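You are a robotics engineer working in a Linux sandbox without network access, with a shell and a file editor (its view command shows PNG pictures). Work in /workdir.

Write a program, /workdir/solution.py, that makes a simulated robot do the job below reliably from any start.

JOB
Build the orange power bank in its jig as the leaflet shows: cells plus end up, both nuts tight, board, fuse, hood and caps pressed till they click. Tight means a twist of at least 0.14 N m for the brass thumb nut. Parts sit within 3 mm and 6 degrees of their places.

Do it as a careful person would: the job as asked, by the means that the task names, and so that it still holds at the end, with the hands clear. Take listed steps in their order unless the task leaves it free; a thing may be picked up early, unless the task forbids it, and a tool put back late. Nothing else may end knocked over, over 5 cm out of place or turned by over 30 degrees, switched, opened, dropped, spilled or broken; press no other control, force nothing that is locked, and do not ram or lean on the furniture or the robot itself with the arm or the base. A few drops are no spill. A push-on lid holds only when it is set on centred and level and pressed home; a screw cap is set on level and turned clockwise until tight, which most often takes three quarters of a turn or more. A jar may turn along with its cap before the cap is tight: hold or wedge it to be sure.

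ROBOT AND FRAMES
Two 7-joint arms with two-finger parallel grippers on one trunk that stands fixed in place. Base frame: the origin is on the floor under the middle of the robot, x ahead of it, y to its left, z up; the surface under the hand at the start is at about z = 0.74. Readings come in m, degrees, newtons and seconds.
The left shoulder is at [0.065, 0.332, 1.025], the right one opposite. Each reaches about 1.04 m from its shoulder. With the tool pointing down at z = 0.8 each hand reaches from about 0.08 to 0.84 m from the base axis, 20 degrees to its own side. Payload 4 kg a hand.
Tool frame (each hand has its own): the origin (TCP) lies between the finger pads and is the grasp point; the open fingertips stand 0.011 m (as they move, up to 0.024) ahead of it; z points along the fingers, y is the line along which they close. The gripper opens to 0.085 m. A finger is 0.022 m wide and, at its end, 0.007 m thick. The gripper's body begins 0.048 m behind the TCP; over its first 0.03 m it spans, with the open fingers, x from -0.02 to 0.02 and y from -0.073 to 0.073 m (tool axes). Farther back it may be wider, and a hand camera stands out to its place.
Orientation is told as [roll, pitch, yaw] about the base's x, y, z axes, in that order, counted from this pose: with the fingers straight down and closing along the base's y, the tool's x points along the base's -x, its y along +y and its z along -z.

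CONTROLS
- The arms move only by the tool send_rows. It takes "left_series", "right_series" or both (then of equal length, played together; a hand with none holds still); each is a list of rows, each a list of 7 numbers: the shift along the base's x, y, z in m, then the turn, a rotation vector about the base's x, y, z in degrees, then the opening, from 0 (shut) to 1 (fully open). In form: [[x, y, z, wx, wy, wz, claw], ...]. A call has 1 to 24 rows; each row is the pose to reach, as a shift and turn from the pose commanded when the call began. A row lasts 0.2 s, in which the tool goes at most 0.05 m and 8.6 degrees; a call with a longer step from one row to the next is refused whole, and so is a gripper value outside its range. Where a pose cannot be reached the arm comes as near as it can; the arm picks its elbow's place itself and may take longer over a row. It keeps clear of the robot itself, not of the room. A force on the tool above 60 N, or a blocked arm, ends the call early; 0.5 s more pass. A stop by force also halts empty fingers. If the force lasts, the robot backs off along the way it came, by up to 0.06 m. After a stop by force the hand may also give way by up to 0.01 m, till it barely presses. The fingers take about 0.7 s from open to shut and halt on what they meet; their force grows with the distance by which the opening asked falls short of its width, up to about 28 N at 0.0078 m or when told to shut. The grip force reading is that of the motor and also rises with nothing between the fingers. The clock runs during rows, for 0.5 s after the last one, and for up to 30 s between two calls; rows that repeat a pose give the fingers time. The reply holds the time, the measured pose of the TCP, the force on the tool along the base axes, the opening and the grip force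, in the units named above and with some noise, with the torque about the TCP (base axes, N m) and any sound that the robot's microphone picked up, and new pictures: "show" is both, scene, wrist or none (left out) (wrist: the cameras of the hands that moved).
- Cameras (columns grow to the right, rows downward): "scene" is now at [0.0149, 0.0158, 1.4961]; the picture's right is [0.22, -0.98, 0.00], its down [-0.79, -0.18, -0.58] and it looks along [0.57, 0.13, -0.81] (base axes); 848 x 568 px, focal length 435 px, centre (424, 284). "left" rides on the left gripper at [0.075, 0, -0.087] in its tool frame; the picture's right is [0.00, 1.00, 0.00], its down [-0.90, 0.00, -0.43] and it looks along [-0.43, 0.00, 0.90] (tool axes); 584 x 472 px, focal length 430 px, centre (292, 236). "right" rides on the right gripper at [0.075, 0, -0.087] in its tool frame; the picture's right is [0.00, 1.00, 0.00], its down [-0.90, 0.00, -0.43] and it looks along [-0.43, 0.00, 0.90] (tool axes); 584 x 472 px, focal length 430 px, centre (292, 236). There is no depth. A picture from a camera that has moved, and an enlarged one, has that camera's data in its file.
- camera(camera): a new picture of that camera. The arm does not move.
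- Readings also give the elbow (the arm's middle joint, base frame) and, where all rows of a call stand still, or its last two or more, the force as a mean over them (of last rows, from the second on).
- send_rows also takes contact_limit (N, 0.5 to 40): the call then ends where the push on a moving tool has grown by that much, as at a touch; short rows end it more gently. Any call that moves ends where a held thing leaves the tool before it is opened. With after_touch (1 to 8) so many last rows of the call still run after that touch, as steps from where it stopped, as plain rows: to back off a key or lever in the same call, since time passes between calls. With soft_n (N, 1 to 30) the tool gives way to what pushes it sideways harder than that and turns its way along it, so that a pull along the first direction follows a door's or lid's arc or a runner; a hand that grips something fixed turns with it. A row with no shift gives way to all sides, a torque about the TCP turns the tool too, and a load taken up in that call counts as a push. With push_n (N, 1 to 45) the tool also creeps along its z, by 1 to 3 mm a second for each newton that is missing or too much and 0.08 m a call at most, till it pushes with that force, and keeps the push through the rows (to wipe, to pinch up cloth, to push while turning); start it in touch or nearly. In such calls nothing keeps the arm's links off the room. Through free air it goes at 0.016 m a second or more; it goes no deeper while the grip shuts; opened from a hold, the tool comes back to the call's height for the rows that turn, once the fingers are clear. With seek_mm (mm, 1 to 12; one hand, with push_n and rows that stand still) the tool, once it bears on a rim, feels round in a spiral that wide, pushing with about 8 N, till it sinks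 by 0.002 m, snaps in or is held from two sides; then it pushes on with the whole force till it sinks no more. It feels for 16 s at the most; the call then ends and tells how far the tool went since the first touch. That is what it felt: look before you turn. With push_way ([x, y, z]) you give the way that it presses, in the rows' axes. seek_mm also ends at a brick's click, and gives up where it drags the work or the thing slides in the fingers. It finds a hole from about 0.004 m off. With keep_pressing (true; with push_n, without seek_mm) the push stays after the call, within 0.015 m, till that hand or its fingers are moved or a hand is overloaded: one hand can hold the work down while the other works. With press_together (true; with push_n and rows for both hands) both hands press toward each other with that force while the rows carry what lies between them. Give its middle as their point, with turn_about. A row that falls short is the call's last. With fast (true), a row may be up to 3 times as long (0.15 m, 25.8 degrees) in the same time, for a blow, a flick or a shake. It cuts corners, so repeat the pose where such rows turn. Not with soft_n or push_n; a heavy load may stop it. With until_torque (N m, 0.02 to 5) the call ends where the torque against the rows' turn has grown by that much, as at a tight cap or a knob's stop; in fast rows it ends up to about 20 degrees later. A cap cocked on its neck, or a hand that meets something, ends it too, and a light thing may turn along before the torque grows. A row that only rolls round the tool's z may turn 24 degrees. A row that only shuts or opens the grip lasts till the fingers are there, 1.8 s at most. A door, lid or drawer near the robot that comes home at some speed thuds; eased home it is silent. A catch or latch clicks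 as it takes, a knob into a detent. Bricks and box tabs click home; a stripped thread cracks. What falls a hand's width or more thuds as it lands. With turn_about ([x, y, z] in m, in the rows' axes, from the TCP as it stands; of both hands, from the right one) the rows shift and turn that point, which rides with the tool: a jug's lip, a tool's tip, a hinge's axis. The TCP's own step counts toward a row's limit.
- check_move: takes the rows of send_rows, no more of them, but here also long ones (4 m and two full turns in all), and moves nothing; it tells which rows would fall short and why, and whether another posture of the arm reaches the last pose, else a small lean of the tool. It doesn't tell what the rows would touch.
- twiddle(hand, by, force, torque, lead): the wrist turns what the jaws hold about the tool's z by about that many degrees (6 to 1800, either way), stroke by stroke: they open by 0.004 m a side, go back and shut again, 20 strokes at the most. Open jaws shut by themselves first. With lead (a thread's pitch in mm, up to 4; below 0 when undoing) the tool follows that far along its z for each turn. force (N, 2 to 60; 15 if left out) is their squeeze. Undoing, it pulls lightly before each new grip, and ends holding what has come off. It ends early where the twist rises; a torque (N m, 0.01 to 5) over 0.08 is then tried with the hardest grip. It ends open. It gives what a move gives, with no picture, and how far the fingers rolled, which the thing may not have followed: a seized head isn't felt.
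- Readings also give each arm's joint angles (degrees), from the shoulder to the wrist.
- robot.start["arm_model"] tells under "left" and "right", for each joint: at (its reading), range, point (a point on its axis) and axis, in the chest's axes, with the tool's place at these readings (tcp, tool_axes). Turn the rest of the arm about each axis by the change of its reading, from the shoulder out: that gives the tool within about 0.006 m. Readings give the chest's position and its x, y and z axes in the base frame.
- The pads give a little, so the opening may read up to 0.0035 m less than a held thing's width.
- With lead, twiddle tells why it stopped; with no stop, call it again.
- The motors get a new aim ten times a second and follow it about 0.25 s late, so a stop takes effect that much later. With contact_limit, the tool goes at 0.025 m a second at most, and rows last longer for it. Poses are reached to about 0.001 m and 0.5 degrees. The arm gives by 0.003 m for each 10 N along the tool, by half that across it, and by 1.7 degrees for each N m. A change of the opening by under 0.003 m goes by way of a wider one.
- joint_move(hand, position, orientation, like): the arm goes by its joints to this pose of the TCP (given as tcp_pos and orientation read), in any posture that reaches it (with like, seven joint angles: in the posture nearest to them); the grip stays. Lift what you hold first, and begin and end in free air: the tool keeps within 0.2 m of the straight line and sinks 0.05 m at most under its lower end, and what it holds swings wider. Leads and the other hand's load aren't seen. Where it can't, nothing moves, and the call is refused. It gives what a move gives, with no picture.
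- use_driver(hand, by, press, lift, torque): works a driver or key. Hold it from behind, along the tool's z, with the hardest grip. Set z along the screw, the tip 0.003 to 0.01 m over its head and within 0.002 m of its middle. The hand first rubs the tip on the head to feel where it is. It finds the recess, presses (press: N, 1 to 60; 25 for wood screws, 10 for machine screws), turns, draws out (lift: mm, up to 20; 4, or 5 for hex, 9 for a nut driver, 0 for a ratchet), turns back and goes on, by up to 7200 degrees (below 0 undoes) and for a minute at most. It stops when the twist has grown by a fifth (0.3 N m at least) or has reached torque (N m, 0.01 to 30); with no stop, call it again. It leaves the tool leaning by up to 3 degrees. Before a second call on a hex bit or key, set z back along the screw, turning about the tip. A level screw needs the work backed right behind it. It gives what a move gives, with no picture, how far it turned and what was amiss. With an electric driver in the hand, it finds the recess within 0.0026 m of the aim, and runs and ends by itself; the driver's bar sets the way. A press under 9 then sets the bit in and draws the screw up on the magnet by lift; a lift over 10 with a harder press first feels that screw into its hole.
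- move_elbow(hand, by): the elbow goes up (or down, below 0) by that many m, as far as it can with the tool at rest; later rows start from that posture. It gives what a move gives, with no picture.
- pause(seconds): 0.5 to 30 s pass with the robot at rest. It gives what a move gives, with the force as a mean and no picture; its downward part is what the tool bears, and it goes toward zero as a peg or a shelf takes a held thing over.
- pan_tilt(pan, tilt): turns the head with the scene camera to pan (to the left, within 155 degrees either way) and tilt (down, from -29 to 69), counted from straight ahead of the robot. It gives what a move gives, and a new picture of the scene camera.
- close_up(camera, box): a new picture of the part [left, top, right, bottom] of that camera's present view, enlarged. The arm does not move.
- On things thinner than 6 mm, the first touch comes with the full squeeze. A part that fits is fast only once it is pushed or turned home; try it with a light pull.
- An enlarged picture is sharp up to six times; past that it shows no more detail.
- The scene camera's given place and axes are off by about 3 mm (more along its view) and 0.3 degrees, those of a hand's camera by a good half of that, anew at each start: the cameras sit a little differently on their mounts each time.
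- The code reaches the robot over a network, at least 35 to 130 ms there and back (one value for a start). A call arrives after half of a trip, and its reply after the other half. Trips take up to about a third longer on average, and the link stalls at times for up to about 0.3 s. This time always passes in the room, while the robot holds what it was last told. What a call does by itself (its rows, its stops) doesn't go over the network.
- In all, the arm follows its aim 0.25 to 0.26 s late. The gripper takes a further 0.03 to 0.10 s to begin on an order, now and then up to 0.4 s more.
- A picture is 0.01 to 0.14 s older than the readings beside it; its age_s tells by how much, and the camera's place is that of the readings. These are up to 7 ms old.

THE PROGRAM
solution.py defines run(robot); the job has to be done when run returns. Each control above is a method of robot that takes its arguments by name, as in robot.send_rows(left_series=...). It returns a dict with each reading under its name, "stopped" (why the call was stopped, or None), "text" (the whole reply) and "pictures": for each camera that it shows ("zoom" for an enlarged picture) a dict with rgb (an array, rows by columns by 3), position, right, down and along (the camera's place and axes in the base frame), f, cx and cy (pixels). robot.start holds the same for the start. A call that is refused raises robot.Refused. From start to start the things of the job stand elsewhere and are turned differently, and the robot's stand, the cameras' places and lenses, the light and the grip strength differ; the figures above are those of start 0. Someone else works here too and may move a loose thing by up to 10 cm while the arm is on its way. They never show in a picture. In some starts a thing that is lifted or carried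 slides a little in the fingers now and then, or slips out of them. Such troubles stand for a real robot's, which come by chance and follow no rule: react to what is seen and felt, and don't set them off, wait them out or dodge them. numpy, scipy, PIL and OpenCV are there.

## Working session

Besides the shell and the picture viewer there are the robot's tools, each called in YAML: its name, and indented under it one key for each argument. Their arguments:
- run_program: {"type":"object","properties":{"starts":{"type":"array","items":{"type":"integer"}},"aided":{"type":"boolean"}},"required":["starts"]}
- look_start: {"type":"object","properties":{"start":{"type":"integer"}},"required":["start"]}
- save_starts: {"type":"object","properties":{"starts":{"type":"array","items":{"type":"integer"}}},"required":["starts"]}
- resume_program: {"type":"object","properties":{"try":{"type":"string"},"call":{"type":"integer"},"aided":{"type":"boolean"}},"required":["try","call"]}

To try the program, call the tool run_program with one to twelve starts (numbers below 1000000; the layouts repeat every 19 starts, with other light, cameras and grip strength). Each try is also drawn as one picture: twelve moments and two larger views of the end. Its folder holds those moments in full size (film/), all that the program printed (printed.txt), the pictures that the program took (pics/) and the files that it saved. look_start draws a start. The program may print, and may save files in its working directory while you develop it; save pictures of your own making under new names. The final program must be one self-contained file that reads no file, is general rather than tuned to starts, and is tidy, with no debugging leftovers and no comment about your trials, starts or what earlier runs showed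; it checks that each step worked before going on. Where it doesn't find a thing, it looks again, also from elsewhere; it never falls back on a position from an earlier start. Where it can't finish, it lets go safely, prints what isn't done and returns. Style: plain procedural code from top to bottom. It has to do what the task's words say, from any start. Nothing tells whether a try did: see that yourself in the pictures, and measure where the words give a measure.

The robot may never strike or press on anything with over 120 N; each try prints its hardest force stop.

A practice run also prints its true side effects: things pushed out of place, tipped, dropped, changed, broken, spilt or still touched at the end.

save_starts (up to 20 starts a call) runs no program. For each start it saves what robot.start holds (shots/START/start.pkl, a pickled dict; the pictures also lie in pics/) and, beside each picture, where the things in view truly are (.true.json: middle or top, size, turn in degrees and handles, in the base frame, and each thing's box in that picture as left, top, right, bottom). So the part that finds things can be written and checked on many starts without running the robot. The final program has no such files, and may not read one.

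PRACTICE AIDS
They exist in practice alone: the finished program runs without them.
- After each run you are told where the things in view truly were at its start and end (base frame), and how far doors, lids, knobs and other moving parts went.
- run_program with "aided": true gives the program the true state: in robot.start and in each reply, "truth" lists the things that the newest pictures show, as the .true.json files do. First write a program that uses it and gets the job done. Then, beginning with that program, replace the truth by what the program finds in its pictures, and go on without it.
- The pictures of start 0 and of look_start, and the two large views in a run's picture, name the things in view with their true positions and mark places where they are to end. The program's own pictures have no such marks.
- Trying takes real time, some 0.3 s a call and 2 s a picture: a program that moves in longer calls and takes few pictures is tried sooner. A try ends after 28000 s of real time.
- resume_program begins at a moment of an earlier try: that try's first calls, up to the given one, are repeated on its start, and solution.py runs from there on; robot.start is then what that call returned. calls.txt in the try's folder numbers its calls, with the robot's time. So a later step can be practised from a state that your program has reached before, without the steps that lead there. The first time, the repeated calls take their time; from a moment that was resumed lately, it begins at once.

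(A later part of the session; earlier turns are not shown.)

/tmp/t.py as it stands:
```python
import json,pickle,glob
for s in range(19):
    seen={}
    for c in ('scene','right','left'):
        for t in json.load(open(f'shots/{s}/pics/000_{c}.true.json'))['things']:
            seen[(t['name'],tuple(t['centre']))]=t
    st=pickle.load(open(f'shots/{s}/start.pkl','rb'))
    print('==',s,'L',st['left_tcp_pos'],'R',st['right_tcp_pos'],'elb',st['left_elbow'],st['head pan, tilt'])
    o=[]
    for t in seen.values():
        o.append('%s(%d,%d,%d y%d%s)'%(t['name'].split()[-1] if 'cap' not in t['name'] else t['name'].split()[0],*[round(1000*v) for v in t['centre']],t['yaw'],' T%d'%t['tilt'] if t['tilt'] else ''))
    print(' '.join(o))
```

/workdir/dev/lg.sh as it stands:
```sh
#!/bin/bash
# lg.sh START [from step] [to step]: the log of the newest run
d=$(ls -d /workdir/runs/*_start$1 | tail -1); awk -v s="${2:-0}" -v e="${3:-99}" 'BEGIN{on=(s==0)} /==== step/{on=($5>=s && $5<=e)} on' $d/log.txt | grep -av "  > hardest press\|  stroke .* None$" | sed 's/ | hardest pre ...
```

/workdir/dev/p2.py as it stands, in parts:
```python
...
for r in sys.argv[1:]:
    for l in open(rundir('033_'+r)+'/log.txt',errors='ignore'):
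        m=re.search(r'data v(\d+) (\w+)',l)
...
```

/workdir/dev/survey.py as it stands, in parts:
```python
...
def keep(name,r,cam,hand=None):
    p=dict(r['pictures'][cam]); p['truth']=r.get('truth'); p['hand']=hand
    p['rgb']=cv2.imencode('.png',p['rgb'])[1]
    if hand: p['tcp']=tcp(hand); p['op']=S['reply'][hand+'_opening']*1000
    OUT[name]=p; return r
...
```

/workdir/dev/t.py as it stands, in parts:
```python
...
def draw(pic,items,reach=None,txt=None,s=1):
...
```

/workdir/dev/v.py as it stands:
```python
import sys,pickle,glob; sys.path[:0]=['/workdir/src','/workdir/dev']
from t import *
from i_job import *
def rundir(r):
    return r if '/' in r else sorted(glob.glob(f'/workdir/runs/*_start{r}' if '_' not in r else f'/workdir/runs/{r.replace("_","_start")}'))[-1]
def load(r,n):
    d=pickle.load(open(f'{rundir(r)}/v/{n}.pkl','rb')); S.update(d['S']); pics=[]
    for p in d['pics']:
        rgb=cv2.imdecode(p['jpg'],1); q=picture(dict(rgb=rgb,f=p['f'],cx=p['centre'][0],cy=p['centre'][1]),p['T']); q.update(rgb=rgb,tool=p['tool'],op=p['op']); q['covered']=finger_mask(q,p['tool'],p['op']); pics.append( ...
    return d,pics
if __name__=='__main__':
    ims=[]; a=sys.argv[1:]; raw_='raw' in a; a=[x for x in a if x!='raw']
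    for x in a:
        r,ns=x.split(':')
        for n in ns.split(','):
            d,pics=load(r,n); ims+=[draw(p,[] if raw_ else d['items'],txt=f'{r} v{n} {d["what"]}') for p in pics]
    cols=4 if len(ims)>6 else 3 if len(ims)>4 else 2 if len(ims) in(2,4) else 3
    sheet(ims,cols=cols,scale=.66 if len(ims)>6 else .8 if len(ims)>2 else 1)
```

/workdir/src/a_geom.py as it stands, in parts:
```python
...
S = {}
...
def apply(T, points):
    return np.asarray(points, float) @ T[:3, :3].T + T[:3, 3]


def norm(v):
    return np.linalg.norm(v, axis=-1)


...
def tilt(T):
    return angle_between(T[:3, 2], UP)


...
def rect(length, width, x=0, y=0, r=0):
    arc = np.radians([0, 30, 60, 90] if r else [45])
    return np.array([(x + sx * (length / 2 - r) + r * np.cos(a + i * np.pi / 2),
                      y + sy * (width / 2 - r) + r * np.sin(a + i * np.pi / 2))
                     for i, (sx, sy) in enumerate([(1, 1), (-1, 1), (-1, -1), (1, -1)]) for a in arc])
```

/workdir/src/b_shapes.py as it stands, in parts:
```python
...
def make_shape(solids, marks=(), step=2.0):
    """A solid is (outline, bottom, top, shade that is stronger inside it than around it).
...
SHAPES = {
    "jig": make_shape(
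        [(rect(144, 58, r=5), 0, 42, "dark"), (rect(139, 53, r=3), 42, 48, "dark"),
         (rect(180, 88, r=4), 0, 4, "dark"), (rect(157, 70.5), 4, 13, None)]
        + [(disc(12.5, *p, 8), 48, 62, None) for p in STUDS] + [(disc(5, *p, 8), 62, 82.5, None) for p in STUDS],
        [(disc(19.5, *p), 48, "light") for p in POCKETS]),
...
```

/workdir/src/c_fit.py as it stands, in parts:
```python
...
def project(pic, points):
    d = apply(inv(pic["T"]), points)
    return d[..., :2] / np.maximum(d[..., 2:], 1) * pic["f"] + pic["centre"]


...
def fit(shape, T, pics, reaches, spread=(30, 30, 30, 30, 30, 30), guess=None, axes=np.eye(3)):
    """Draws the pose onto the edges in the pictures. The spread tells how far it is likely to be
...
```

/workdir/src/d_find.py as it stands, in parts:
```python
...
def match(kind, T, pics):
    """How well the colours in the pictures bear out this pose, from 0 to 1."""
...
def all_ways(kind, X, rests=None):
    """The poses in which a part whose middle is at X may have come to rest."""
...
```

run_program:
  starts: [49,50,51,52,53,54,55,56,58,59,64,66]

```text
start 49: the program ran to its end; ended at 1497 s after 942 calls; force stops 0; side effects: none; picture: runs/034_start49/film.png
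truly, at the start (base frame, m): teal cell middle [0.686, 0.39, 0.775], turned -130.0 degrees; teal cell middle [0.686, 0.35, 0.775], turned -93.0 degrees; teal cell middle [0.686, 0.31, 0.775], turned -56.0 degrees; teal cell middle [0.686, 0.27, 0.775], turned -19.0 degrees; teal cell middle [0.644, 0.39, 0.775], turned 18.0 degrees; teal cell middle [0.644, 0.35, 0.775], turned 55.0 degrees; teal cell middle [0.644, 0.31, 0.775], turned 92.0 degrees; teal cell middle [0.644, 0.27, 0.775], turned 129.0 degrees; white cell spacer middle [0.5, -0.035, 0.746], turned -88.0 degrees; red contact plate middle [0.464, 0.383, 0.754], turned -18.0 degrees; brass thumb nut middle [0.696, 0.075, 0.745], turned 167.0 degrees; brass thumb nut middle [0.603, 0.103, 0.745], turned -110.0 degrees; blue control board middle [0.585, 0.339, 0.757], turned -84.0 degrees; yellow fuse middle [0.462, -0.063, 0.743], turned -109.0 degrees; orange hood middle [0.702, -0.09, 0.771], turned -103.0 degrees; blue button cap middle [0.653, 0.026, 0.746], turned 27.0 degrees
truly, at the end (base frame, m): teal cell middle [0.528, 0.143, 0.78], turned -165.0 degrees; teal cell middle [0.528, 0.192, 0.78], turned 42.0 degrees; teal cell middle [0.528, 0.119, 0.78], turned 52.0 degrees; teal cell middle [0.528, 0.167, 0.78], turned 125.0 degrees; white cell spacer middle [0.54, 0.155, 0.807], turned -89.0 degrees; red contact plate middle [0.54, 0.155, 0.821], turned -90.0 degrees; brass thumb nut middle [0.549, 0.099, 0.82], turned 130.0 degrees; brass thumb nut middle [0.549, 0.213, 0.82], turned -87.0 degrees; blue control board middle [0.598, 0.316, 0.751], turned -128.0 degrees; yellow fuse middle [0.462, -0.063, 0.743], turned -109.0 degrees; orange hood middle [0.702, -0.09, 0.771], turned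 -103.0 degrees; blue button cap middle [0.653, 0.026, 0.746], turned 27.0 degrees; black dust cap middle [0.385, 0.05, 0.746], turned 114.0 degrees; black dust cap middle [0.56, -0.199, 0.746], turned 52.0 degrees; red press pad middle [0.54, -0.29, 0.744], turned 0.0 degrees; black cell case middle [0.54, 0.155, 0.783], turned -90.0 degrees
[1102s] Trouble: the board slipped out of the left hand.
[1170s] Trouble: there is no room to grip the board.
[1228s] Trouble: there is no room to grip the board.
[1278s] Trouble: there is no room to grip the board.
[1329s] Trouble: there is no room to grip the board.
[1381s] Trouble: there is no room to grip the board.
[1431s] Trouble: there is no room to grip the board.
[1482s] Trouble: there is no room to grip the board.
[1497s] Not done: board, fuse, hood, black cap, black cap, blue cap.

start 50: the program ran to its end; ended at 1375 s after 900 calls; force stops 0; side effects: none; picture: runs/034_start50/film.png
truly, at the start (base frame, m): teal cell middle [0.686, 0.39, 0.775], turned -130.0 degrees; teal cell middle [0.686, 0.35, 0.775], turned -93.0 degrees; teal cell middle [0.686, 0.31, 0.775], turned -56.0 degrees; teal cell middle [0.686, 0.27, 0.775], turned -19.0 degrees; teal cell middle [0.536, 0.45, 0.772], turned 51.0 degrees; teal cell middle [0.644, 0.35, 0.775], turned 55.0 degrees; teal cell middle [0.644, 0.31, 0.775], turned 92.0 degrees; teal cell middle [0.644, 0.27, 0.775], turned 129.0 degrees; white cell spacer middle [0.407, -0.021, 0.746], turned -98.0 degrees; red contact plate middle [0.379, 0.194, 0.748], turned 31.0 degrees; brass thumb nut middle [0.652, 0.183, 0.745], turned -53.0 degrees; brass thumb nut middle [0.735, -0.011, 0.745], turned 157.0 degrees; blue control board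 middle [0.574, 0.35, 0.757], turned -84.0 degrees; yellow fuse middle [0.486, -0.072, 0.743], turned 33.0 degrees; orange hood middle [0.685, 0.103, 0.771], turned -15.0 degrees; blue button cap middle [0.53, -0.126, 0.746], turned -44.0 degrees
truly, at the end (base frame, m): brass thumb nut middle [0.549, 0.098, 0.82], turned 103.0 degrees; blue control board middle [0.54, 0.154, 0.831], turned -90.0 degrees; yellow fuse middle [0.551, 0.154, 0.833], turned -90.0 degrees; orange hood middle [0.54, 0.155, 0.814], turned -90.0 degrees; blue button cap middle [0.532, 0.155, 0.847], turned -45.0 degrees; black dust cap middle [0.532, 0.179, 0.847], turned -90.0 degrees; black dust cap middle [0.532, 0.131, 0.847], turned -91.0 degrees; red press pad middle [0.54, -0.29, 0.744], turned 0.0 degrees; black cell case middle [0.54, 0.155, 0.783], turned -90.0 degrees; blue phone body middle [0.54, -0.62, 0.744], turned 0.0 degrees; red press pad middle [0.54, -0.203, 0.744], turned 0.0 degrees
[1375s] The power bank is built.

start 51: the program ran to its end; ended at 1614 s after 1072 calls; force stops 0; side effects: none; picture: runs/034_start51/film.png
truly, at the start (base frame, m): teal cell middle [0.686, 0.39, 0.775], turned -130.0 degrees; teal cell middle [0.686, 0.35, 0.775], turned -93.0 degrees; teal cell middle [0.686, 0.31, 0.775], turned -56.0 degrees; teal cell middle [0.686, 0.27, 0.775], turned -19.0 degrees; teal cell middle [0.644, 0.39, 0.775], turned 18.0 degrees; teal cell middle [0.644, 0.35, 0.775], turned 55.0 degrees; teal cell middle [0.644, 0.31, 0.775], turned 92.0 degrees; teal cell middle [0.644, 0.27, 0.775], turned 129.0 degrees; white cell spacer middle [0.505, -0.045, 0.746], turned -76.0 degrees; red contact plate middle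 [0.388, 0.199, 0.748], turned 77.0 degrees; brass thumb nut middle [0.741, 0.254, 0.745], turned 168.0 degrees; brass thumb nut middle [0.632, 0.229, 0.745], turned -113.0 degrees; blue control board middle [0.582, 0.389, 0.755], turned -94.0 degrees; yellow fuse middle [0.509, -0.007, 0.751], turned -7.0 degrees; orange hood middle [0.685, 0.094, 0.771], turned -12.0 degrees; blue button cap middle [0.654, 0.189, 0.746], turned 75.0 degrees
truly, at the end (base frame, m): blue control board middle [0.541, 0.154, 0.831], turned -91.0 degrees; orange hood middle [0.54, 0.155, 0.814], turned -90.0 degrees; blue button cap middle [0.532, 0.155, 0.847], turned 14.0 degrees; black dust cap middle [0.533, 0.131, 0.847], turned -90.0 degrees; black dust cap middle [0.532, 0.179, 0.847], turned 90.0 degrees; red press pad middle [0.54, -0.29, 0.744], turned 0.0 degrees; black cell case middle [0.54, 0.155, 0.783], turned -90.0 degrees; blue phone body middle [0.54, -0.62, 0.744], turned 0.0 degrees; red press pad middle [0.54, -0.203, 0.744], turned 0.0 degrees
[1071s] Trouble: the nut does not get tight.
[1233s] Trouble: the fingers did not get hold of the board.
[1614s] The power bank is built.

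start 52: the program ran to its end; ended at 1710 s after 1071 calls; force stops 0; side effects: none; picture: runs/034_start52/film.png
truly, at the start (base frame, m): teal cell middle [0.736, 0.39, 0.775], turned -130.0 degrees; teal cell middle [0.736, 0.35, 0.775], turned -93.0 degrees; teal cell middle [0.736, 0.31, 0.775], turned -56.0 degrees; teal cell middle [0.736, 0.27, 0.775], turned -19.0 degrees; teal cell middle [0.671, 0.412, 0.772], turned -46.0 degrees; teal cell middle [0.694, 0.35, 0.775], turned 55.0 degrees; teal cell middle [0.694, 0.31, 0.775], turned 92.0 degrees; teal cell middle [0.694, 0.27, 0.775], turned 129.0 degrees; white cell spacer middle [0.463, -0.041, 0.746], turned -90.0 degrees; red contact plate middle [0.416, 0.316, 0.748], turned 11.0 degrees; brass thumb nut middle [0.769, 0.163, 0.745], turned 37.0 degrees; brass thumb nut middle [0.595, 0.006, 0.745], turned 168.0 degrees; blue control board middle [0.6, 0.396, 0.754], turned -90.0 degrees; yellow fuse middle [0.589, -0.14, 0.743], turned 117.0 degrees; orange hood middle [0.743, -0.058, 0.771], turned 133.0 degrees; black dust cap middle [0.474, -0.079, 0.753], turned 164.0 degrees
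truly, at the end (base frame, m): teal cell middle [0.602, 0.167, 0.78], turned -111.0 degrees; teal cell middle [0.603, 0.143, 0.78], turned -64.0 degrees; teal cell middle [0.578, 0.191, 0.78], turned -12.0 degrees; teal cell middle [0.602, 0.191, 0.78], turned -124.0 degrees; teal cell middle [0.603, 0.119, 0.78], turned 107.0 degrees; teal cell middle [0.578, 0.167, 0.78], turned -167.0 degrees; white cell spacer middle [0.59, 0.155, 0.807], turned -90.0 degrees; red contact plate middle [0.59, 0.154, 0.821], turned -89.0 degrees; brass thumb nut middle [0.599, 0.212, 0.82], turned -173.0 degrees; blue control board middle [0.59, 0.154, 0.831], turned -90.0 degrees; yellow fuse middle [0.601, 0.154, 0.833], turned 90.0 degrees; orange hood middle [0.59, 0.155, 0.814], turned -90.0 degrees; blue button cap middle [0.582, 0.155, 0.847], turned -75.0 degrees; black dust cap middle [0.582, 0.179, 0.847], turned 90.0 degrees; black dust cap middle [0.583, 0.131, 0.847], turned -89.0 degrees; red press pad middle [0.59, -0.29, 0.744], turned 0.0 degrees
[493s] Trouble: the cell slipped out of the left hand.
[1710s] The power bank is built.

start 53: the program ran to its end; ended at 2083 s after 1336 calls; force stops 0; side effects: none; picture: runs/034_start53/film.png
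truly, at the start (base frame, m): teal cell middle [0.686, 0.39, 0.775], turned -130.0 degrees; teal cell middle [0.686, 0.35, 0.775], turned -93.0 degrees; teal cell middle [0.686, 0.31, 0.775], turned -56.0 degrees; teal cell middle [0.686, 0.27, 0.775], turned -19.0 degrees; teal cell middle [0.644, 0.39, 0.775], turned 18.0 degrees; teal cell middle [0.644, 0.35, 0.775], turned 55.0 degrees; teal cell middle [0.644, 0.31, 0.775], turned 92.0 degrees; teal cell middle [0.644, 0.27, 0.775], turned 129.0 degrees; white cell spacer middle [0.426, 0.064, 0.746], turned -99.0 degrees; red contact plate middle [0.309, 0.194, 0.748], turned -91.0 degrees; brass thumb nut middle [0.661, 0.107, 0.745], turned -155.0 degrees; brass thumb nut middle [0.727, 0.054, 0.745], turned -6.0 degrees; blue control board middle [0.573, 0.378, 0.756], turned -74.0 degrees; yellow fuse middle [0.631, 0.176, 0.743], turned -143.0 degrees; orange hood middle [0.669, -0.087, 0.771], turned 85.0 degrees; blue button cap middle [0.515, 0.021, 0.746], turned 125.0 degrees
truly, at the end (base frame, m): blue control board middle [0.541, 0.154, 0.831], turned -90.0 degrees; orange hood middle [0.54, 0.155, 0.814], turned -90.0 degrees; blue button cap middle [0.532, 0.155, 0.847], turned -179.0 degrees; black dust cap middle [0.532, 0.131, 0.847], turned -91.0 degrees; black dust cap middle [0.532, 0.179, 0.847], turned -90.0 degrees; red press pad middle [0.54, -0.29, 0.744], turned 0.0 degrees; black cell case middle [0.54, 0.155, 0.783], turned -90.0 degrees; blue phone body middle [0.54, -0.62, 0.744], turned 0.0 degrees; red press pad middle [0.54, -0.203, 0.744], turned 0.0 degrees
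[1234s] Trouble: the fingers did not get hold of the fuse.
[1566s] Trouble: the black cap is not home.
[1641s] Trouble: the black cap is not home.
[1670s] Trouble: the black cap slipped out of the left hand.
[1785s] Trouble: the right arm finds no way.
[1841s] Trouble: the black cap slipped out of the left hand.
[1956s] Trouble: the black cap is not home.
[2083s] The power bank is built.

start 54: the program ran to its end; ended at 1747 s after 1138 calls; force stops 0; side effects: none; picture: runs/034_start54/film.png
truly, at the start (base frame, m): teal cell middle [0.736, 0.44, 0.775], turned -130.0 degrees; teal cell middle [0.736, 0.4, 0.775], turned -93.0 degrees; teal cell middle [0.736, 0.36, 0.775], turned -56.0 degrees; teal cell middle [0.736, 0.32, 0.775], turned -19.0 degrees; teal cell middle [0.694, 0.44, 0.775], turned 18.0 degrees; teal cell middle [0.694, 0.4, 0.775], turned 55.0 degrees; teal cell middle [0.694, 0.36, 0.775], turned 92.0 degrees; teal cell middle [0.694, 0.32, 0.775], turned 129.0 degrees; white cell spacer middle [0.429, 0.117, 0.746], turned -96.0 degrees; red contact plate middle [0.512, 0.375, 0.754], turned 138.0 degrees; brass thumb nut middle [0.694, 0.222, 0.745], turned 25.0 degrees; brass thumb nut middle [0.766, 0.147, 0.745], turned -63.0 degrees; blue control board middle [0.622, 0.372, 0.757], turned -90.0 degrees; yellow fuse middle [0.67, 0.279, 0.743], turned -5.0 degrees; orange hood middle [0.705, 0.037, 0.771], turned 103.0 degrees; blue button cap middle [0.487, 0.048, 0.746], turned -165.0 degrees
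truly, at the end (base frame, m): blue control board middle [0.591, 0.204, 0.831], turned -90.0 degrees; orange hood middle [0.59, 0.205, 0.814], turned -90.0 degrees; blue button cap middle [0.582, 0.205, 0.847], turned -92.0 degrees; black dust cap middle [0.583, 0.229, 0.847], turned -90.0 degrees; black dust cap middle [0.582, 0.181, 0.847], turned 91.0 degrees; black cell case middle [0.59, 0.205, 0.783], turned -90.0 degrees; blue phone body middle [0.59, -0.57, 0.744], turned 0.0 degrees; red press pad middle [0.59, -0.24, 0.744], turned 0.0 degrees
[650s] Trouble: the fingers did not get hold of the plate.
[1556s] Trouble: the black cap slipped out of the left hand.
[1610s] Trouble: the black cap slipped out of the left hand.
[1747s] The power bank is built.

start 55: the program ran to its end; ended at 1473 s after 1001 calls; force stops 0; side effects: none; picture: runs/034_start55/film.png
truly, at the start (base frame, m): teal cell middle [0.686, 0.39, 0.775], turned -130.0 degrees; teal cell middle [0.686, 0.35, 0.775], turned -93.0 degrees; teal cell middle [0.686, 0.31, 0.775], turned -56.0 degrees; teal cell middle [0.686, 0.27, 0.775], turned -19.0 degrees; teal cell middle [0.644, 0.39, 0.775], turned 18.0 degrees; teal cell middle [0.644, 0.35, 0.775], turned 55.0 degrees; teal cell middle [0.644, 0.31, 0.775], turned 92.0 degrees; teal cell middle [0.644, 0.27, 0.775], turned 129.0 degrees; white cell spacer middle [0.39, 0.083, 0.746], turned -65.0 degrees; red contact plate middle [0.377, 0.339, 0.748], turned -149.0 degrees; brass thumb nut middle [0.634, 0.106, 0.745], turned -150.0 degrees; brass thumb nut middle [0.691, 0.174, 0.745], turned 112.0 degrees; blue control board middle [0.559, 0.392, 0.755], turned -96.0 degrees; yellow fuse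 middle [0.493, 0.025, 0.743], turned 166.0 degrees; orange hood middle [0.648, -0.083, 0.771], turned -92.0 degrees; blue button cap middle [0.54, 0.041, 0.746], turned -171.0 degrees
truly, at the end (base frame, m): red contact plate middle [0.541, 0.154, 0.821], turned -90.0 degrees; blue control board middle [0.541, 0.154, 0.831], turned -91.0 degrees; orange hood middle [0.54, 0.155, 0.814], turned -90.0 degrees; blue button cap middle [0.532, 0.155, 0.847], turned -130.0 degrees; black dust cap middle [0.532, 0.131, 0.847], turned 90.0 degrees; black dust cap middle [0.532, 0.179, 0.847], turned -90.0 degrees; red press pad middle [0.54, -0.29, 0.744], turned 0.0 degrees; black cell case middle [0.54, 0.155, 0.783], turned -90.0 degrees; blue phone body middle [0.54, -0.62, 0.744], turned 0.0 degrees; red press pad middle [0.54, -0.203, 0.744], turned 0.0 degrees
[644s] Trouble: the fingers did not get hold of the plate.
[1473s] The power bank is built.

start 56: the program ran to its end; ended at 1424 s after 924 calls; force stops 0; side effects: none; picture: runs/034_start56/film.png
truly, at the start (base frame, m): teal cell middle [0.686, 0.39, 0.775], turned -130.0 degrees; teal cell middle [0.686, 0.35, 0.775], turned -93.0 degrees; teal cell middle [0.686, 0.31, 0.775], turned -56.0 degrees; teal cell middle [0.686, 0.27, 0.775], turned -19.0 degrees; teal cell middle [0.644, 0.39, 0.775], turned 18.0 degrees; teal cell middle [0.644, 0.35, 0.775], turned 55.0 degrees; teal cell middle [0.644, 0.31, 0.775], turned 92.0 degrees; teal cell middle [0.644, 0.27, 0.775], turned 129.0 degrees; white cell spacer middle [0.441, 0.033, 0.746], turned -71.0 degrees; red contact plate middle [0.33, 0.289, 0.748], turned 113.0 degrees; brass thumb nut middle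 [0.664, 0.106, 0.745], turned -106.0 degrees; brass thumb nut middle [0.628, 0.215, 0.745], turned 116.0 degrees; blue control board middle [0.57, 0.364, 0.757], turned -86.0 degrees; yellow fuse middle [0.333, -0.026, 0.743], turned 124.0 degrees; orange hood middle [0.673, -0.051, 0.771], turned 140.0 degrees; blue button cap middle [0.545, -0.128, 0.746], turned 79.0 degrees
truly, at the end (base frame, m): blue control board middle [0.54, 0.154, 0.831], turned -90.0 degrees; orange hood middle [0.54, 0.155, 0.814], turned -90.0 degrees; blue button cap middle [0.532, 0.155, 0.847], turned 76.0 degrees; black dust cap middle [0.532, 0.179, 0.847], turned -90.0 degrees; black dust cap middle [0.532, 0.131, 0.847], turned -90.0 degrees; red press pad middle [0.54, -0.29, 0.744], turned 0.0 degrees; black cell case middle [0.54, 0.155, 0.783], turned -90.0 degrees; blue phone body middle [0.54, -0.62, 0.744], turned 0.0 degrees; red press pad middle [0.54, -0.203, 0.744], turned 0.0 degrees
[1424s] The power bank is built.

start 58: the program ran to its end; ended at 1395 s after 940 calls; force stops 0; side effects: none; picture: runs/034_start58/film.png
truly, at the start (base frame, m): teal cell middle [0.736, 0.44, 0.775], turned -130.0 degrees; teal cell middle [0.736, 0.4, 0.775], turned -93.0 degrees; teal cell middle [0.736, 0.36, 0.775], turned -56.0 degrees; teal cell middle [0.736, 0.32, 0.775], turned -19.0 degrees; teal cell middle [0.474, 0.344, 0.772], turned -76.0 degrees; teal cell middle [0.694, 0.4, 0.775], turned 55.0 degrees; teal cell middle [0.694, 0.36, 0.775], turned 92.0 degrees; teal cell middle [0.694, 0.32, 0.775], turned 129.0 degrees; white cell spacer middle [0.509, 0.02, 0.746], turned -91.0 degrees; red contact plate middle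 [0.47, 0.175, 0.748], turned -35.0 degrees; brass thumb nut middle [0.705, 0.088, 0.745], turned -146.0 degrees; brass thumb nut middle [0.738, 0.251, 0.745], turned -131.0 degrees; blue control board middle [0.622, 0.371, 0.757], turned -95.0 degrees; yellow fuse middle [0.569, -0.028, 0.743], turned -104.0 degrees; orange hood middle [0.691, -0.026, 0.771], turned -102.0 degrees; blue button cap middle [0.663, 0.1, 0.746], turned -171.0 degrees
truly, at the end (base frame, m): white cell spacer middle [0.59, 0.205, 0.807], turned -90.0 degrees; brass thumb nut middle [0.599, 0.262, 0.82], turned 180.0 degrees; blue control board middle [0.591, 0.205, 0.831], turned -90.0 degrees; yellow fuse middle [0.602, 0.205, 0.833], turned 90.0 degrees; orange hood middle [0.59, 0.205, 0.814], turned -90.0 degrees; blue button cap middle [0.582, 0.205, 0.847], turned -76.0 degrees; black dust cap middle [0.582, 0.181, 0.847], turned -90.0 degrees; black dust cap middle [0.582, 0.229, 0.847], turned 89.0 degrees; black cell case middle [0.59, 0.205, 0.783], turned -90.0 degrees; blue phone body middle [0.59, -0.57, 0.744], turned 0.0 degrees; red press pad middle [0.59, -0.24, 0.744], turned 0.0 degrees
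[1395s] The power bank is built.

start 59: the program ran to its end; ended at 2303 s after 1524 calls; force stops 0; side effects: none; picture: runs/034_start59/film.png
truly, at the start (base frame, m): teal cell middle [0.736, 0.44, 0.775], turned -130.0 degrees; teal cell middle [0.736, 0.4, 0.775], turned -93.0 degrees; teal cell middle [0.736, 0.36, 0.775], turned -56.0 degrees; teal cell middle [0.736, 0.32, 0.775], turned -19.0 degrees; teal cell middle [0.694, 0.44, 0.775], turned 18.0 degrees; teal cell middle [0.694, 0.4, 0.775], turned 55.0 degrees; teal cell middle [0.694, 0.36, 0.775], turned 92.0 degrees; teal cell middle [0.694, 0.32, 0.775], turned 129.0 degrees; white cell spacer middle [0.516, -0.027, 0.746], turned -86.0 degrees; red contact plate middle [0.46, 0.144, 0.748], turned 66.0 degrees; brass thumb nut middle [0.728, 0.211, 0.745], turned -127.0 degrees; brass thumb nut middle [0.653, 0.266, 0.745], turned -68.0 degrees; blue control board middle [0.493, 0.317, 0.748], turned -97.0 degrees; yellow fuse middle [0.507, -0.137, 0.743], turned 49.0 degrees; orange hood middle [0.725, 0.05, 0.771], turned 94.0 degrees; blue button cap middle [0.689, 0.161, 0.746], turned 140.0 degrees
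truly, at the end (base frame, m): blue control board middle [0.59, 0.204, 0.831], turned -90.0 degrees; orange hood middle [0.59, 0.205, 0.814], turned -90.0 degrees; black dust cap middle [0.583, 0.229, 0.847], turned 90.0 degrees; black dust cap middle [0.585, 0.181, 0.851], turned -90.0 degrees; black cell case middle [0.59, 0.205, 0.783], turned -90.0 degrees; power bank leaflet middle [0.909, 0.195, 0.873], turned -86.0 degrees; red press pad middle [0.59, -0.153, 0.744], turned 0.0 degrees; blue phone body middle [0.59, -0.57, 0.744], turned 0.0 degrees; cream corner block middle [0.703, -0.148, 0.751], turned -86.0 degrees; red press pad middle [0.59, -0.24, 0.744], turned 0.0 degrees
[719s] Trouble: the fingers did not get hold of the nut.
[1264s] Trouble: the right arm finds no way.
[1392s] Trouble: the left arm finds no way.
[1589s] Trouble: the black cap does not go onto its place.
[1645s] Trouble: the right arm finds no way.
[1755s] Trouble: the black cap is not home.
[1846s] Trouble: the black cap slipped out of the left hand.
[2082s] Trouble: the black cap does not go onto its place.
[2186s] Trouble: the black cap is not home.
[2301s] Trouble: the black cap is not home.
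[2303s] Cut short.

start 64: the program ran to its end; ended at 2608 s after 1720 calls; force stops 0; side effects: none; picture: runs/034_start64/film.png
truly, at the start (base frame, m): teal cell middle [0.736, 0.49, 0.775], turned -130.0 degrees; teal cell middle [0.736, 0.45, 0.775], turned -93.0 degrees; teal cell middle [0.736, 0.41, 0.775], turned -56.0 degrees; teal cell middle [0.736, 0.37, 0.775], turned -19.0 degrees; teal cell middle [0.595, 0.533, 0.772], turned 61.0 degrees; teal cell middle [0.694, 0.45, 0.775], turned 55.0 degrees; teal cell middle [0.694, 0.41, 0.775], turned 92.0 degrees; teal cell middle [0.694, 0.37, 0.775], turned 129.0 degrees; white cell spacer middle [0.433, 0.165, 0.746], turned -62.0 degrees; red contact plate middle [0.407, 0.374, 0.748], turned -7.0 degrees; brass thumb nut middle [0.685, 0.288, 0.745], turned 65.0 degrees; brass thumb nut middle [0.666, 0.162, 0.745], turned 140.0 degrees; blue control board middle [0.629, 0.426, 0.757], turned -87.0 degrees; orange hood middle [0.743, 0.151, 0.771], turned -78.0 degrees; blue button cap middle [0.609, -0.071, 0.754], turned 18.0 degrees; black dust cap middle [0.465, 0.138, 0.753], turned -85.0 degrees
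truly, at the end (base frame, m): orange hood middle [0.59, 0.255, 0.814], turned -90.0 degrees; black dust cap middle [0.582, 0.279, 0.847], turned -90.0 degrees; black dust cap middle [0.582, 0.231, 0.849], turned -88.0 degrees; red press pad middle [0.594, -0.087, 0.744], turned -21.0 degrees; cream corner block middle [0.703, -0.098, 0.751], turned -86.0 degrees; cream corner block middle [0.703, -0.156, 0.751], turned -96.0 degrees; red press pad middle [0.59, -0.19, 0.744], turned 0.0 degrees; cream corner block middle [0.763, -0.098, 0.751], turned -81.0 degrees; cream corner block middle [0.763, -0.156, 0.751], turned -90.0 degrees; yellow buffer middle [0.695, -0.22, 0.744], turned -90.0 degrees; yellow buffer middle [0.745, -0.22, 0.744], turned -90.0 degrees; yellow buffer middle [0.81, -0.17, 0.744], turned -90.0 degrees; yellow buffer middle [0.795, -0.22, 0.744], turned -90.0 degrees; black cell case middle [0.59, 0.255, 0.783], turned -90.0 degrees; clear press plate middle [0.735, -0.36, 0.756], turned -90.0 degrees; blue phone body middle [0.59, -0.52, 0.744], turned 0.0 degrees
[1629s] Trouble: the black cap is not home.
[1736s] Trouble: the black cap slipped out of the left hand.
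[1895s] Trouble: no black cap was found.
[2041s] Trouble: no black cap was found.
[2247s] Trouble: no black cap was found.
[2348s] Trouble: no black cap was found.
[2530s] Trouble: no black cap was found.
[2608s] Cut short.

start 66: the program ran to its end; ended at 2289 s after 1571 calls; force stops 0; side effects: bank bung1 is still touched; picture: runs/034_start66/film.png
truly, at the start (base frame, m): teal cell middle [0.686, 0.49, 0.775], turned -130.0 degrees; teal cell middle [0.686, 0.45, 0.775], turned -93.0 degrees; teal cell middle [0.686, 0.41, 0.775], turned -56.0 degrees; teal cell middle [0.686, 0.37, 0.775], turned -19.0 degrees; teal cell middle [0.644, 0.49, 0.775], turned 18.0 degrees; teal cell middle [0.644, 0.45, 0.775], turned 55.0 degrees; teal cell middle [0.644, 0.41, 0.775], turned 92.0 degrees; teal cell middle [0.644, 0.37, 0.775], turned 129.0 degrees; white cell spacer middle [0.43, 0.075, 0.746], turned -79.0 degrees; red contact plate middle [0.4, 0.268, 0.748], turned 15.0 degrees; brass thumb nut middle [0.68, 0.048, 0.745], turned -109.0 degrees; brass thumb nut middle [0.66, -0.037, 0.745], turned 23.0 degrees; blue control board middle [0.548, 0.489, 0.754], turned -87.0 degrees; yellow fuse middle [0.627, 0.24, 0.743], turned -112.0 degrees; orange hood middle [0.675, 0.152, 0.771], turned -2.0 degrees; blue button cap middle [0.523, -0.028, 0.746], turned -167.0 degrees
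truly, at the end (base frame, m): red contact plate middle [0.541, 0.255, 0.821], turned -90.0 degrees; blue control board middle [0.541, 0.255, 0.831], turned -90.0 degrees; orange hood middle [0.54, 0.255, 0.814], turned -90.0 degrees; blue button cap middle [0.523, -0.028, 0.746], turned -167.0 degrees; black dust cap middle [0.53, 0.23, 0.931], turned -90.0 degrees; black dust cap middle [0.532, 0.279, 0.847], turned -89.0 degrees; black cell case middle [0.54, 0.255, 0.783], turned -90.0 degrees; power bank leaflet middle [0.88, 0.246, 0.873], turned -89.0 degrees; blue phone body middle [0.54, -0.52, 0.744], turned 0.0 degrees; red press pad middle [0.54, -0.103, 0.744], turned 0.0 degrees; white touch screen middle [0.54, -0.607, 0.75], turned 0.0 degrees; cream corner block middle [0.653, -0.098, 0.751], turned -86.0 degrees; red press pad middle [0.54, -0.19, 0.744], turned 0.0 degrees; cream corner block middle [0.713, -0.098, 0.751], turned -81.0 degrees
[293s] Trouble: the cell slipped out of the left hand.
[1275s] Trouble: the fuse slipped out of the right hand.
[1390s] Trouble: the fuse slipped out of the left hand.
[1489s] Trouble: the fuse slipped out of the left hand.
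[1890s] Trouble: the black cap is not home.
[1934s] Trouble: the black cap is not home.
[1982s] Trouble: the black cap is not home.
[2030s] Trouble: the black cap is not home.
[2101s] Trouble: the black cap slipped out of the left hand.
[2287s] Trouble: the black cap does not go onto its place.
[2289s] Cut short.
```

```bash
cd /workdir; W=150 dev/lg.sh 66 17 17 | head -42; echo; W=150 dev/lg.sh 64 17 17 | head -20
```

```text
1782 #1194 ==== step 17 black cap cpu 158
1798 #1203   inspect v86 black cap 0.54 [210.4  11.9   4.4] yaw 160.9 tilt 8.3
1798 #1203 plan black cap direct 1.1 None
1798 #1203 pick left black cap cost 1.1 lean 0 open 29
1808 #1208   hover v87 black cap 0.52 [210.5  12.    6. ] yaw 160.5 tilt 0.0
1814 #1213   got [-0.5 -0.6  0.1] 19.0
1821 #1218   held v88 black cap 0.37 [0.7 0.  0.1][-0.  -1.8  0. ] [ 24.4  -7.5 130.8] yaw -179.9 tilt 2.1
1826 #1223   push 4 [ 0.2 -0.2  3.4] [0.9, -0.6, -0.1] False
1845 #1233   held v89 black cap 0.49 [-1.1  0.2  2.4][ 0.  17.8 -0. ] [179.3 -90.1 223.7] yaw -90.1 tilt 16.0
1863 #1239   held v90 black cap 0.68 [-0.1  0.   0.2][ 0.  -1.6 -0. ] [ 21.9  -9.1 130.9] yaw -179.8 tilt 1.7
1868 #1244   push 4 [-1.  -0.4  1.9] [0.6, -0.4, 0.4] False
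1869 #1245   push 11 [ 0.  -0.4  1.7] [0.1, 0.5, 0.1] False
1871 #1246   push 19 [ 1.3 -0.6 -0.9] [-2.9, -0.4, 16.5] False
1890 #1259 !! Trouble: the black cap is not home.
1890 #1259 ==== step 17 black cap cpu 165
1896 #1265   inspect v91 black cap 0.46 [ 24.1  -6.1 108.8] yaw 179.8 tilt 9.8
1896 #1265 plan black cap direct 0.3 None
1896 #1265 pick left black cap cost 0.3 lean 0 open 22
1903 #1269   hover v92 black cap 0.65 [ 24.3  -6.2 108.3] yaw -179.8 tilt 0.0
1910 #1276   got [-0.6  0.5  0.2] 11.7
1915 #1281   held v93 black cap 0.42 [-0.6  0.  -0. ][-0.  -0.8  0. ] [ 22.6  -8.7 131. ] yaw -179.9 tilt 0.8
1919 #1284   push 4 [ 0.8 -0.   0.4] [0.1, -0.1, 0.6] False
1920 #1285   push 11 [ 0.6 -0.   0.2] [0.2, -0.1, 10.1] False
1921 #1286   push 19 [ 1.1 -0.  -0.7] [-3.6, -0.3, 21.2] False
1934 #1297 !! Trouble: the black cap is not home.
1934 #1297 ==== step 17 black cap cpu 168
1943 #1304   inspect v94 black cap 0.47 [ 24.8  -6.2 108.8] yaw 179.2 tilt 10.2
1943 #1304 plan black cap direct 0.5 None
1943 #1304 pick left black cap cost 0.5 lean 0 open 22
1951 #1308   hover v95 black cap 0.63 [ 25.1  -6.1 108.5] yaw -179.8 tilt 0.0
1958 #1315   got [-1.2 -0.8  0.7] 12.1
1963 #1320   held v96 black cap 0.40 [-0.6  0.  -0. ][-0.  -0.3  0. ] [ 23.5  -7.7 132.4] yaw 180.0 tilt 0.3
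1969 #1326   push 4 [0.  0.4 0.6] [-0.7, -0.2, 0.6] False
1970 #1327   push 11 [-0.4  0.8  0.5] [-0.6, 0.8, 1.8] False
1972 #1328   push 19 [0.3 0.7 0.4] [-5.0, 2.7, 15.0] False
1982 #1336 !! Trouble: the black cap is not home.
1982 #1336 ==== step 17 black cap cpu 171
1990 #1342   inspect v97 black cap 0.48 [ 24.5  -6.6 108.8] yaw 179.6 tilt 11.4
1990 #1342 plan black cap direct 0.5 None
1990 #1342 pick left black cap cost 0.5 lean 0 open 22
1998 #1346   hover v98 black cap 0.63 [ 24.8  -6.7 108.3] yaw -179.8 tilt 0.0
2003 #1350   got [-0.4 -0.1 -0.5] 11.4

1534 #985 ==== step 17 black cap cpu 137
1547 #995   inspect v75 black cap 0.56 [ 144.6 -165.2    3.9] yaw -162.6 tilt 1.5
1547 #995 plan black cap direct 0.6 None
1547 #995 pick left black cap cost 0.6 lean 0 open 22
1558 #1000   hover v76 black cap 0.60 [ 144.9 -164.8    6. ] yaw -162.5 tilt 0.0
1564 #1005   got [0.2 0.6 0. ] 11.4
1570 #1010   held v77 black cap 0.44 [0.3 0.  0. ][-0.  3.  0.] [ 23.6  -8.4 132.1] yaw 179.7 tilt 3.0
1574 #1014   push 4 [-0.   0.1  3.3] [-0.9, -0.4, 2.0] False
1598 #1024   held v78 black cap 0.36 [-1.4  0.1  2. ][-0.  -3.6 -0. ] [ 186.4 -139.2  223.7] yaw 0.2 tilt 0.6
1611 #1030   held v79 black cap 0.38 [-0.1  0.   0. ][-0.   1.1  0. ] [ 24.   -7.9 130.1] yaw 0.0 tilt 0.9
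1615 #1033   push 4 [ 0.6 -0.3  1. ] [0.5, -0.1, -0.5] False
1616 #1034   push 11 [ 0.9 -0.2  0.9] [-0.6, 0.9, 0.8] False
1618 #1035   push 19 [ 1.3 -0.3  0.6] [-2.0, 0.3, 14.1] False
1629 #1044 !! Trouble: the black cap is not home.
1629 #1044 ==== step 17 black cap cpu 143
1636 #1050   inspect v80 black cap 0.44 [ 24.1  -5.4 111.2] yaw 179.2 tilt 90.6
1636 #1050 plan black cap direct inf None
1636 #1050 pick left black cap cost 0.7 lean 0 open 29
1644 #1054   hover v81 black cap 0.64 [ 24.1  -5.5 111.3] yaw 179.2 tilt 90.0
1651 #1060   got [ 0.   0.5 -0. ] 18.7
```

```bash
cd /workdir/dev; python v.py 66:88,89,90,91 64:77,78,79,80
```

```text
(no output)
```

View /tmp/a.png

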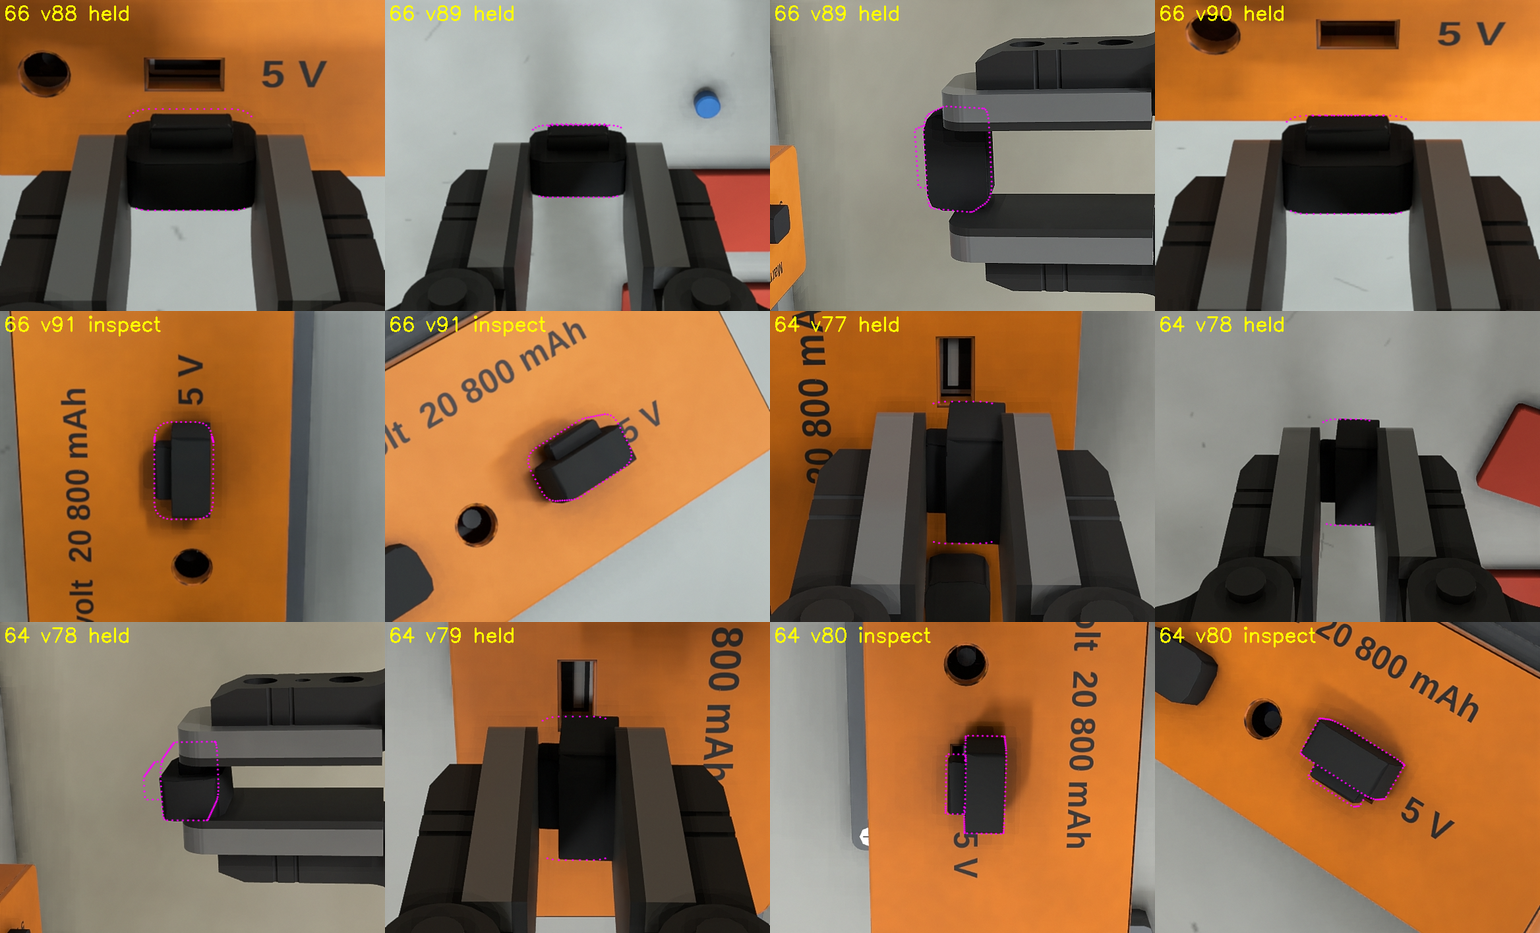

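```bash
cd /workdir/dev; cat > p4.py <<'E'
from v import *
import re
def cases(kind,pat='03[24]'):
    for r in sorted(glob.glob(f'/workdir/runs/{pat}_start*')):
        for l in open(r+'/log.txt',errors='ignore'):
            m=re.search(rf'inspect v(\d+) {kind} (\S+)',l)
            if m: yield r,m[1],float(m[2])
if __name__=='__main__':
    ims=[]; keep=[]
    for r,n,sc in cases('black cap'):
        d,pics=load(r,n); T=d['items'][0][1]; X=apply(T,SHAPES['black cap']['middle']); row=[]
        for p in pics:
            u=project(p,X); h=15*p['f']/norm(X-p['T'][:3,3]); im=cv2.getRectSubPix(p['rgb'],(int(2*h),int(2*h)),tuple(map(float,u)))
            row.append(np.uint8(255*(cv2.resize(im,(86,86))/255.)**.6))
        im=np.hstack(row); cv2.putText(im,f'{len(ims)} t{tilt(T):.0f} {sc:.2f}',(2,11),0,.42,(255,0,0),1); ims.append(im); keep.append((r,n))
    pickle.dump(keep,open('sv/caps.pkl','wb'))
    while len(ims)%9: ims.append(ims[0]*0)
    cv2.imwrite('/tmp/a.png',np.vstack([np.hstack(ims[i:i+9]) for i in range(0,len(ims),9)])[...,::-1]); print(len(keep))
E
python p4.py
```

```text
69
```

View /tmp/a.png

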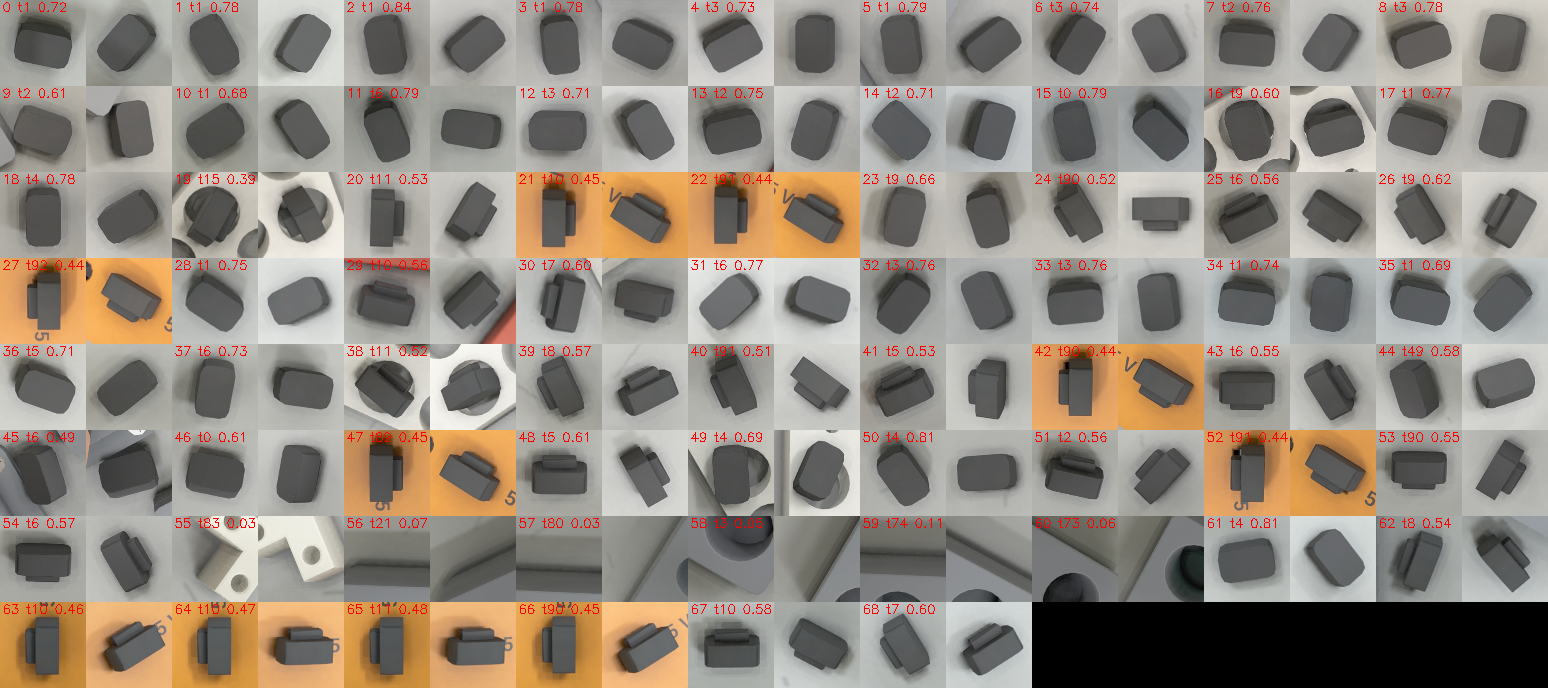

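```bash
cd /workdir/dev; cat > p5.py <<'E'
from v import *
keep=pickle.load(open('sv/caps.pkl','rb')); K='black cap'
SIDE=[20,24,25,26,29,30,39,40,41,43,48,51,53,54,62,67,68]; UPR=[0,2,4,6,9,12,17,28,33,36]
data=[]
for i in SIDE+UPR:
    d,pics=load(*keep[i]); T=d['items'][0][1]; X=apply(T,SHAPES[K]['middle']); X[2]=S['bench'][2,3]+6
    if i in SIDE:
        g=[P for P in all_ways(K,X,2) if tilt(P)>80]
        T=max((fit(SHAPES[K],P,pics,(3,2,1.5,1,.7),(8,8,.5,1,1,20)) for P in g),key=lambda r:r[1]*match(K,r[0],pics))[0]
    data.append((T,pics,i in SIDE))
def mk(p): return make_shape([(rect(p[0],p[1],r=p[3]),0,p[2],'dark'),(rect(p[4],p[5],r=p[7]),-p[6],0,'dark')],step=1)
def ev(p,upd=False):
    sh=mk(p); out=[]
    for j,(T,pics,s) in enumerate(data):
        P,share=fit(sh,T,pics,(1,.7,.4),(2,2,1,1,1,5)); out.append(share)
        if upd: data[j]=(P,pics,s)
    return np.mean(out[:len(SIDE)]),np.mean(out[len(SIDE):])
p=np.array([19,12,8,3,11.6,4.4,4,0.01]); best=ev(p,True); print(best)
for st in (.6,.3,.15):
    for k in range(8):
        for sg in (1,-1):
            while True:
                q=p.copy(); q[k]+=sg*st
                if q[k]<0 or q[7]>q[5]/2: break
                e=ev(q)
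                if sum(e)>sum(best)+1e-3: p,best=q,ev(q,True)
                else: break
    print(p,np.round(best,3),flush=True)
print([f"{tilt(T):.0f}/{apply(T,mk(p)['middle'])[2]-740:.1f}" for T,_,_ in data])
ims=[]; SHAPES[K]=mk(p)
for T,pics,s in data[:12:2]:
    for q in pics:
        im=draw(q,[(K,T)],s=1); u=project(q,apply(T,SHAPES[K]['middle'])); ims.append(np.uint8(255*(cv2.getRectSubPix(im,(240,240),tuple(map(float,u)))/255.)**.6))
cv2.imwrite('/tmp/a.png',np.vstack([np.hstack(ims[:6]),np.hstack(ims[6:])])[...,::-1])
E
OMP_NUM_THREADS=1 python p5.py
```

```text
(np.float64(0.5966286369717041), np.float64(0.7623221449153232))
[19.   12.    7.4   3.   11.6   3.2   4.    0.01] [0.69 0.78]
[19.   12.    7.4   3.3  11.6   3.2   4.    0.01] [0.7 0.8]
[19.   12.15  7.4   3.3  11.6   3.2   4.    0.01] [0.7 0.8]
['90/5.5', '90/6.2', '90/6.4', '91/6.6', '90/6.1', '90/5.4', '91/6.3', '88/5.4', '92/5.9', '90/6.4', '88/6.2', '89/5.2', '90/6.1', '89/6.6', '91/5.8', '89/6.1', '91/5.9', '0/5.4', '1/5.1', '1/5.4', '2/4.9', '1/5.4', '1/5.8', '0/5.2', '1/5.4', '2/5.5', '4/5.6']
```

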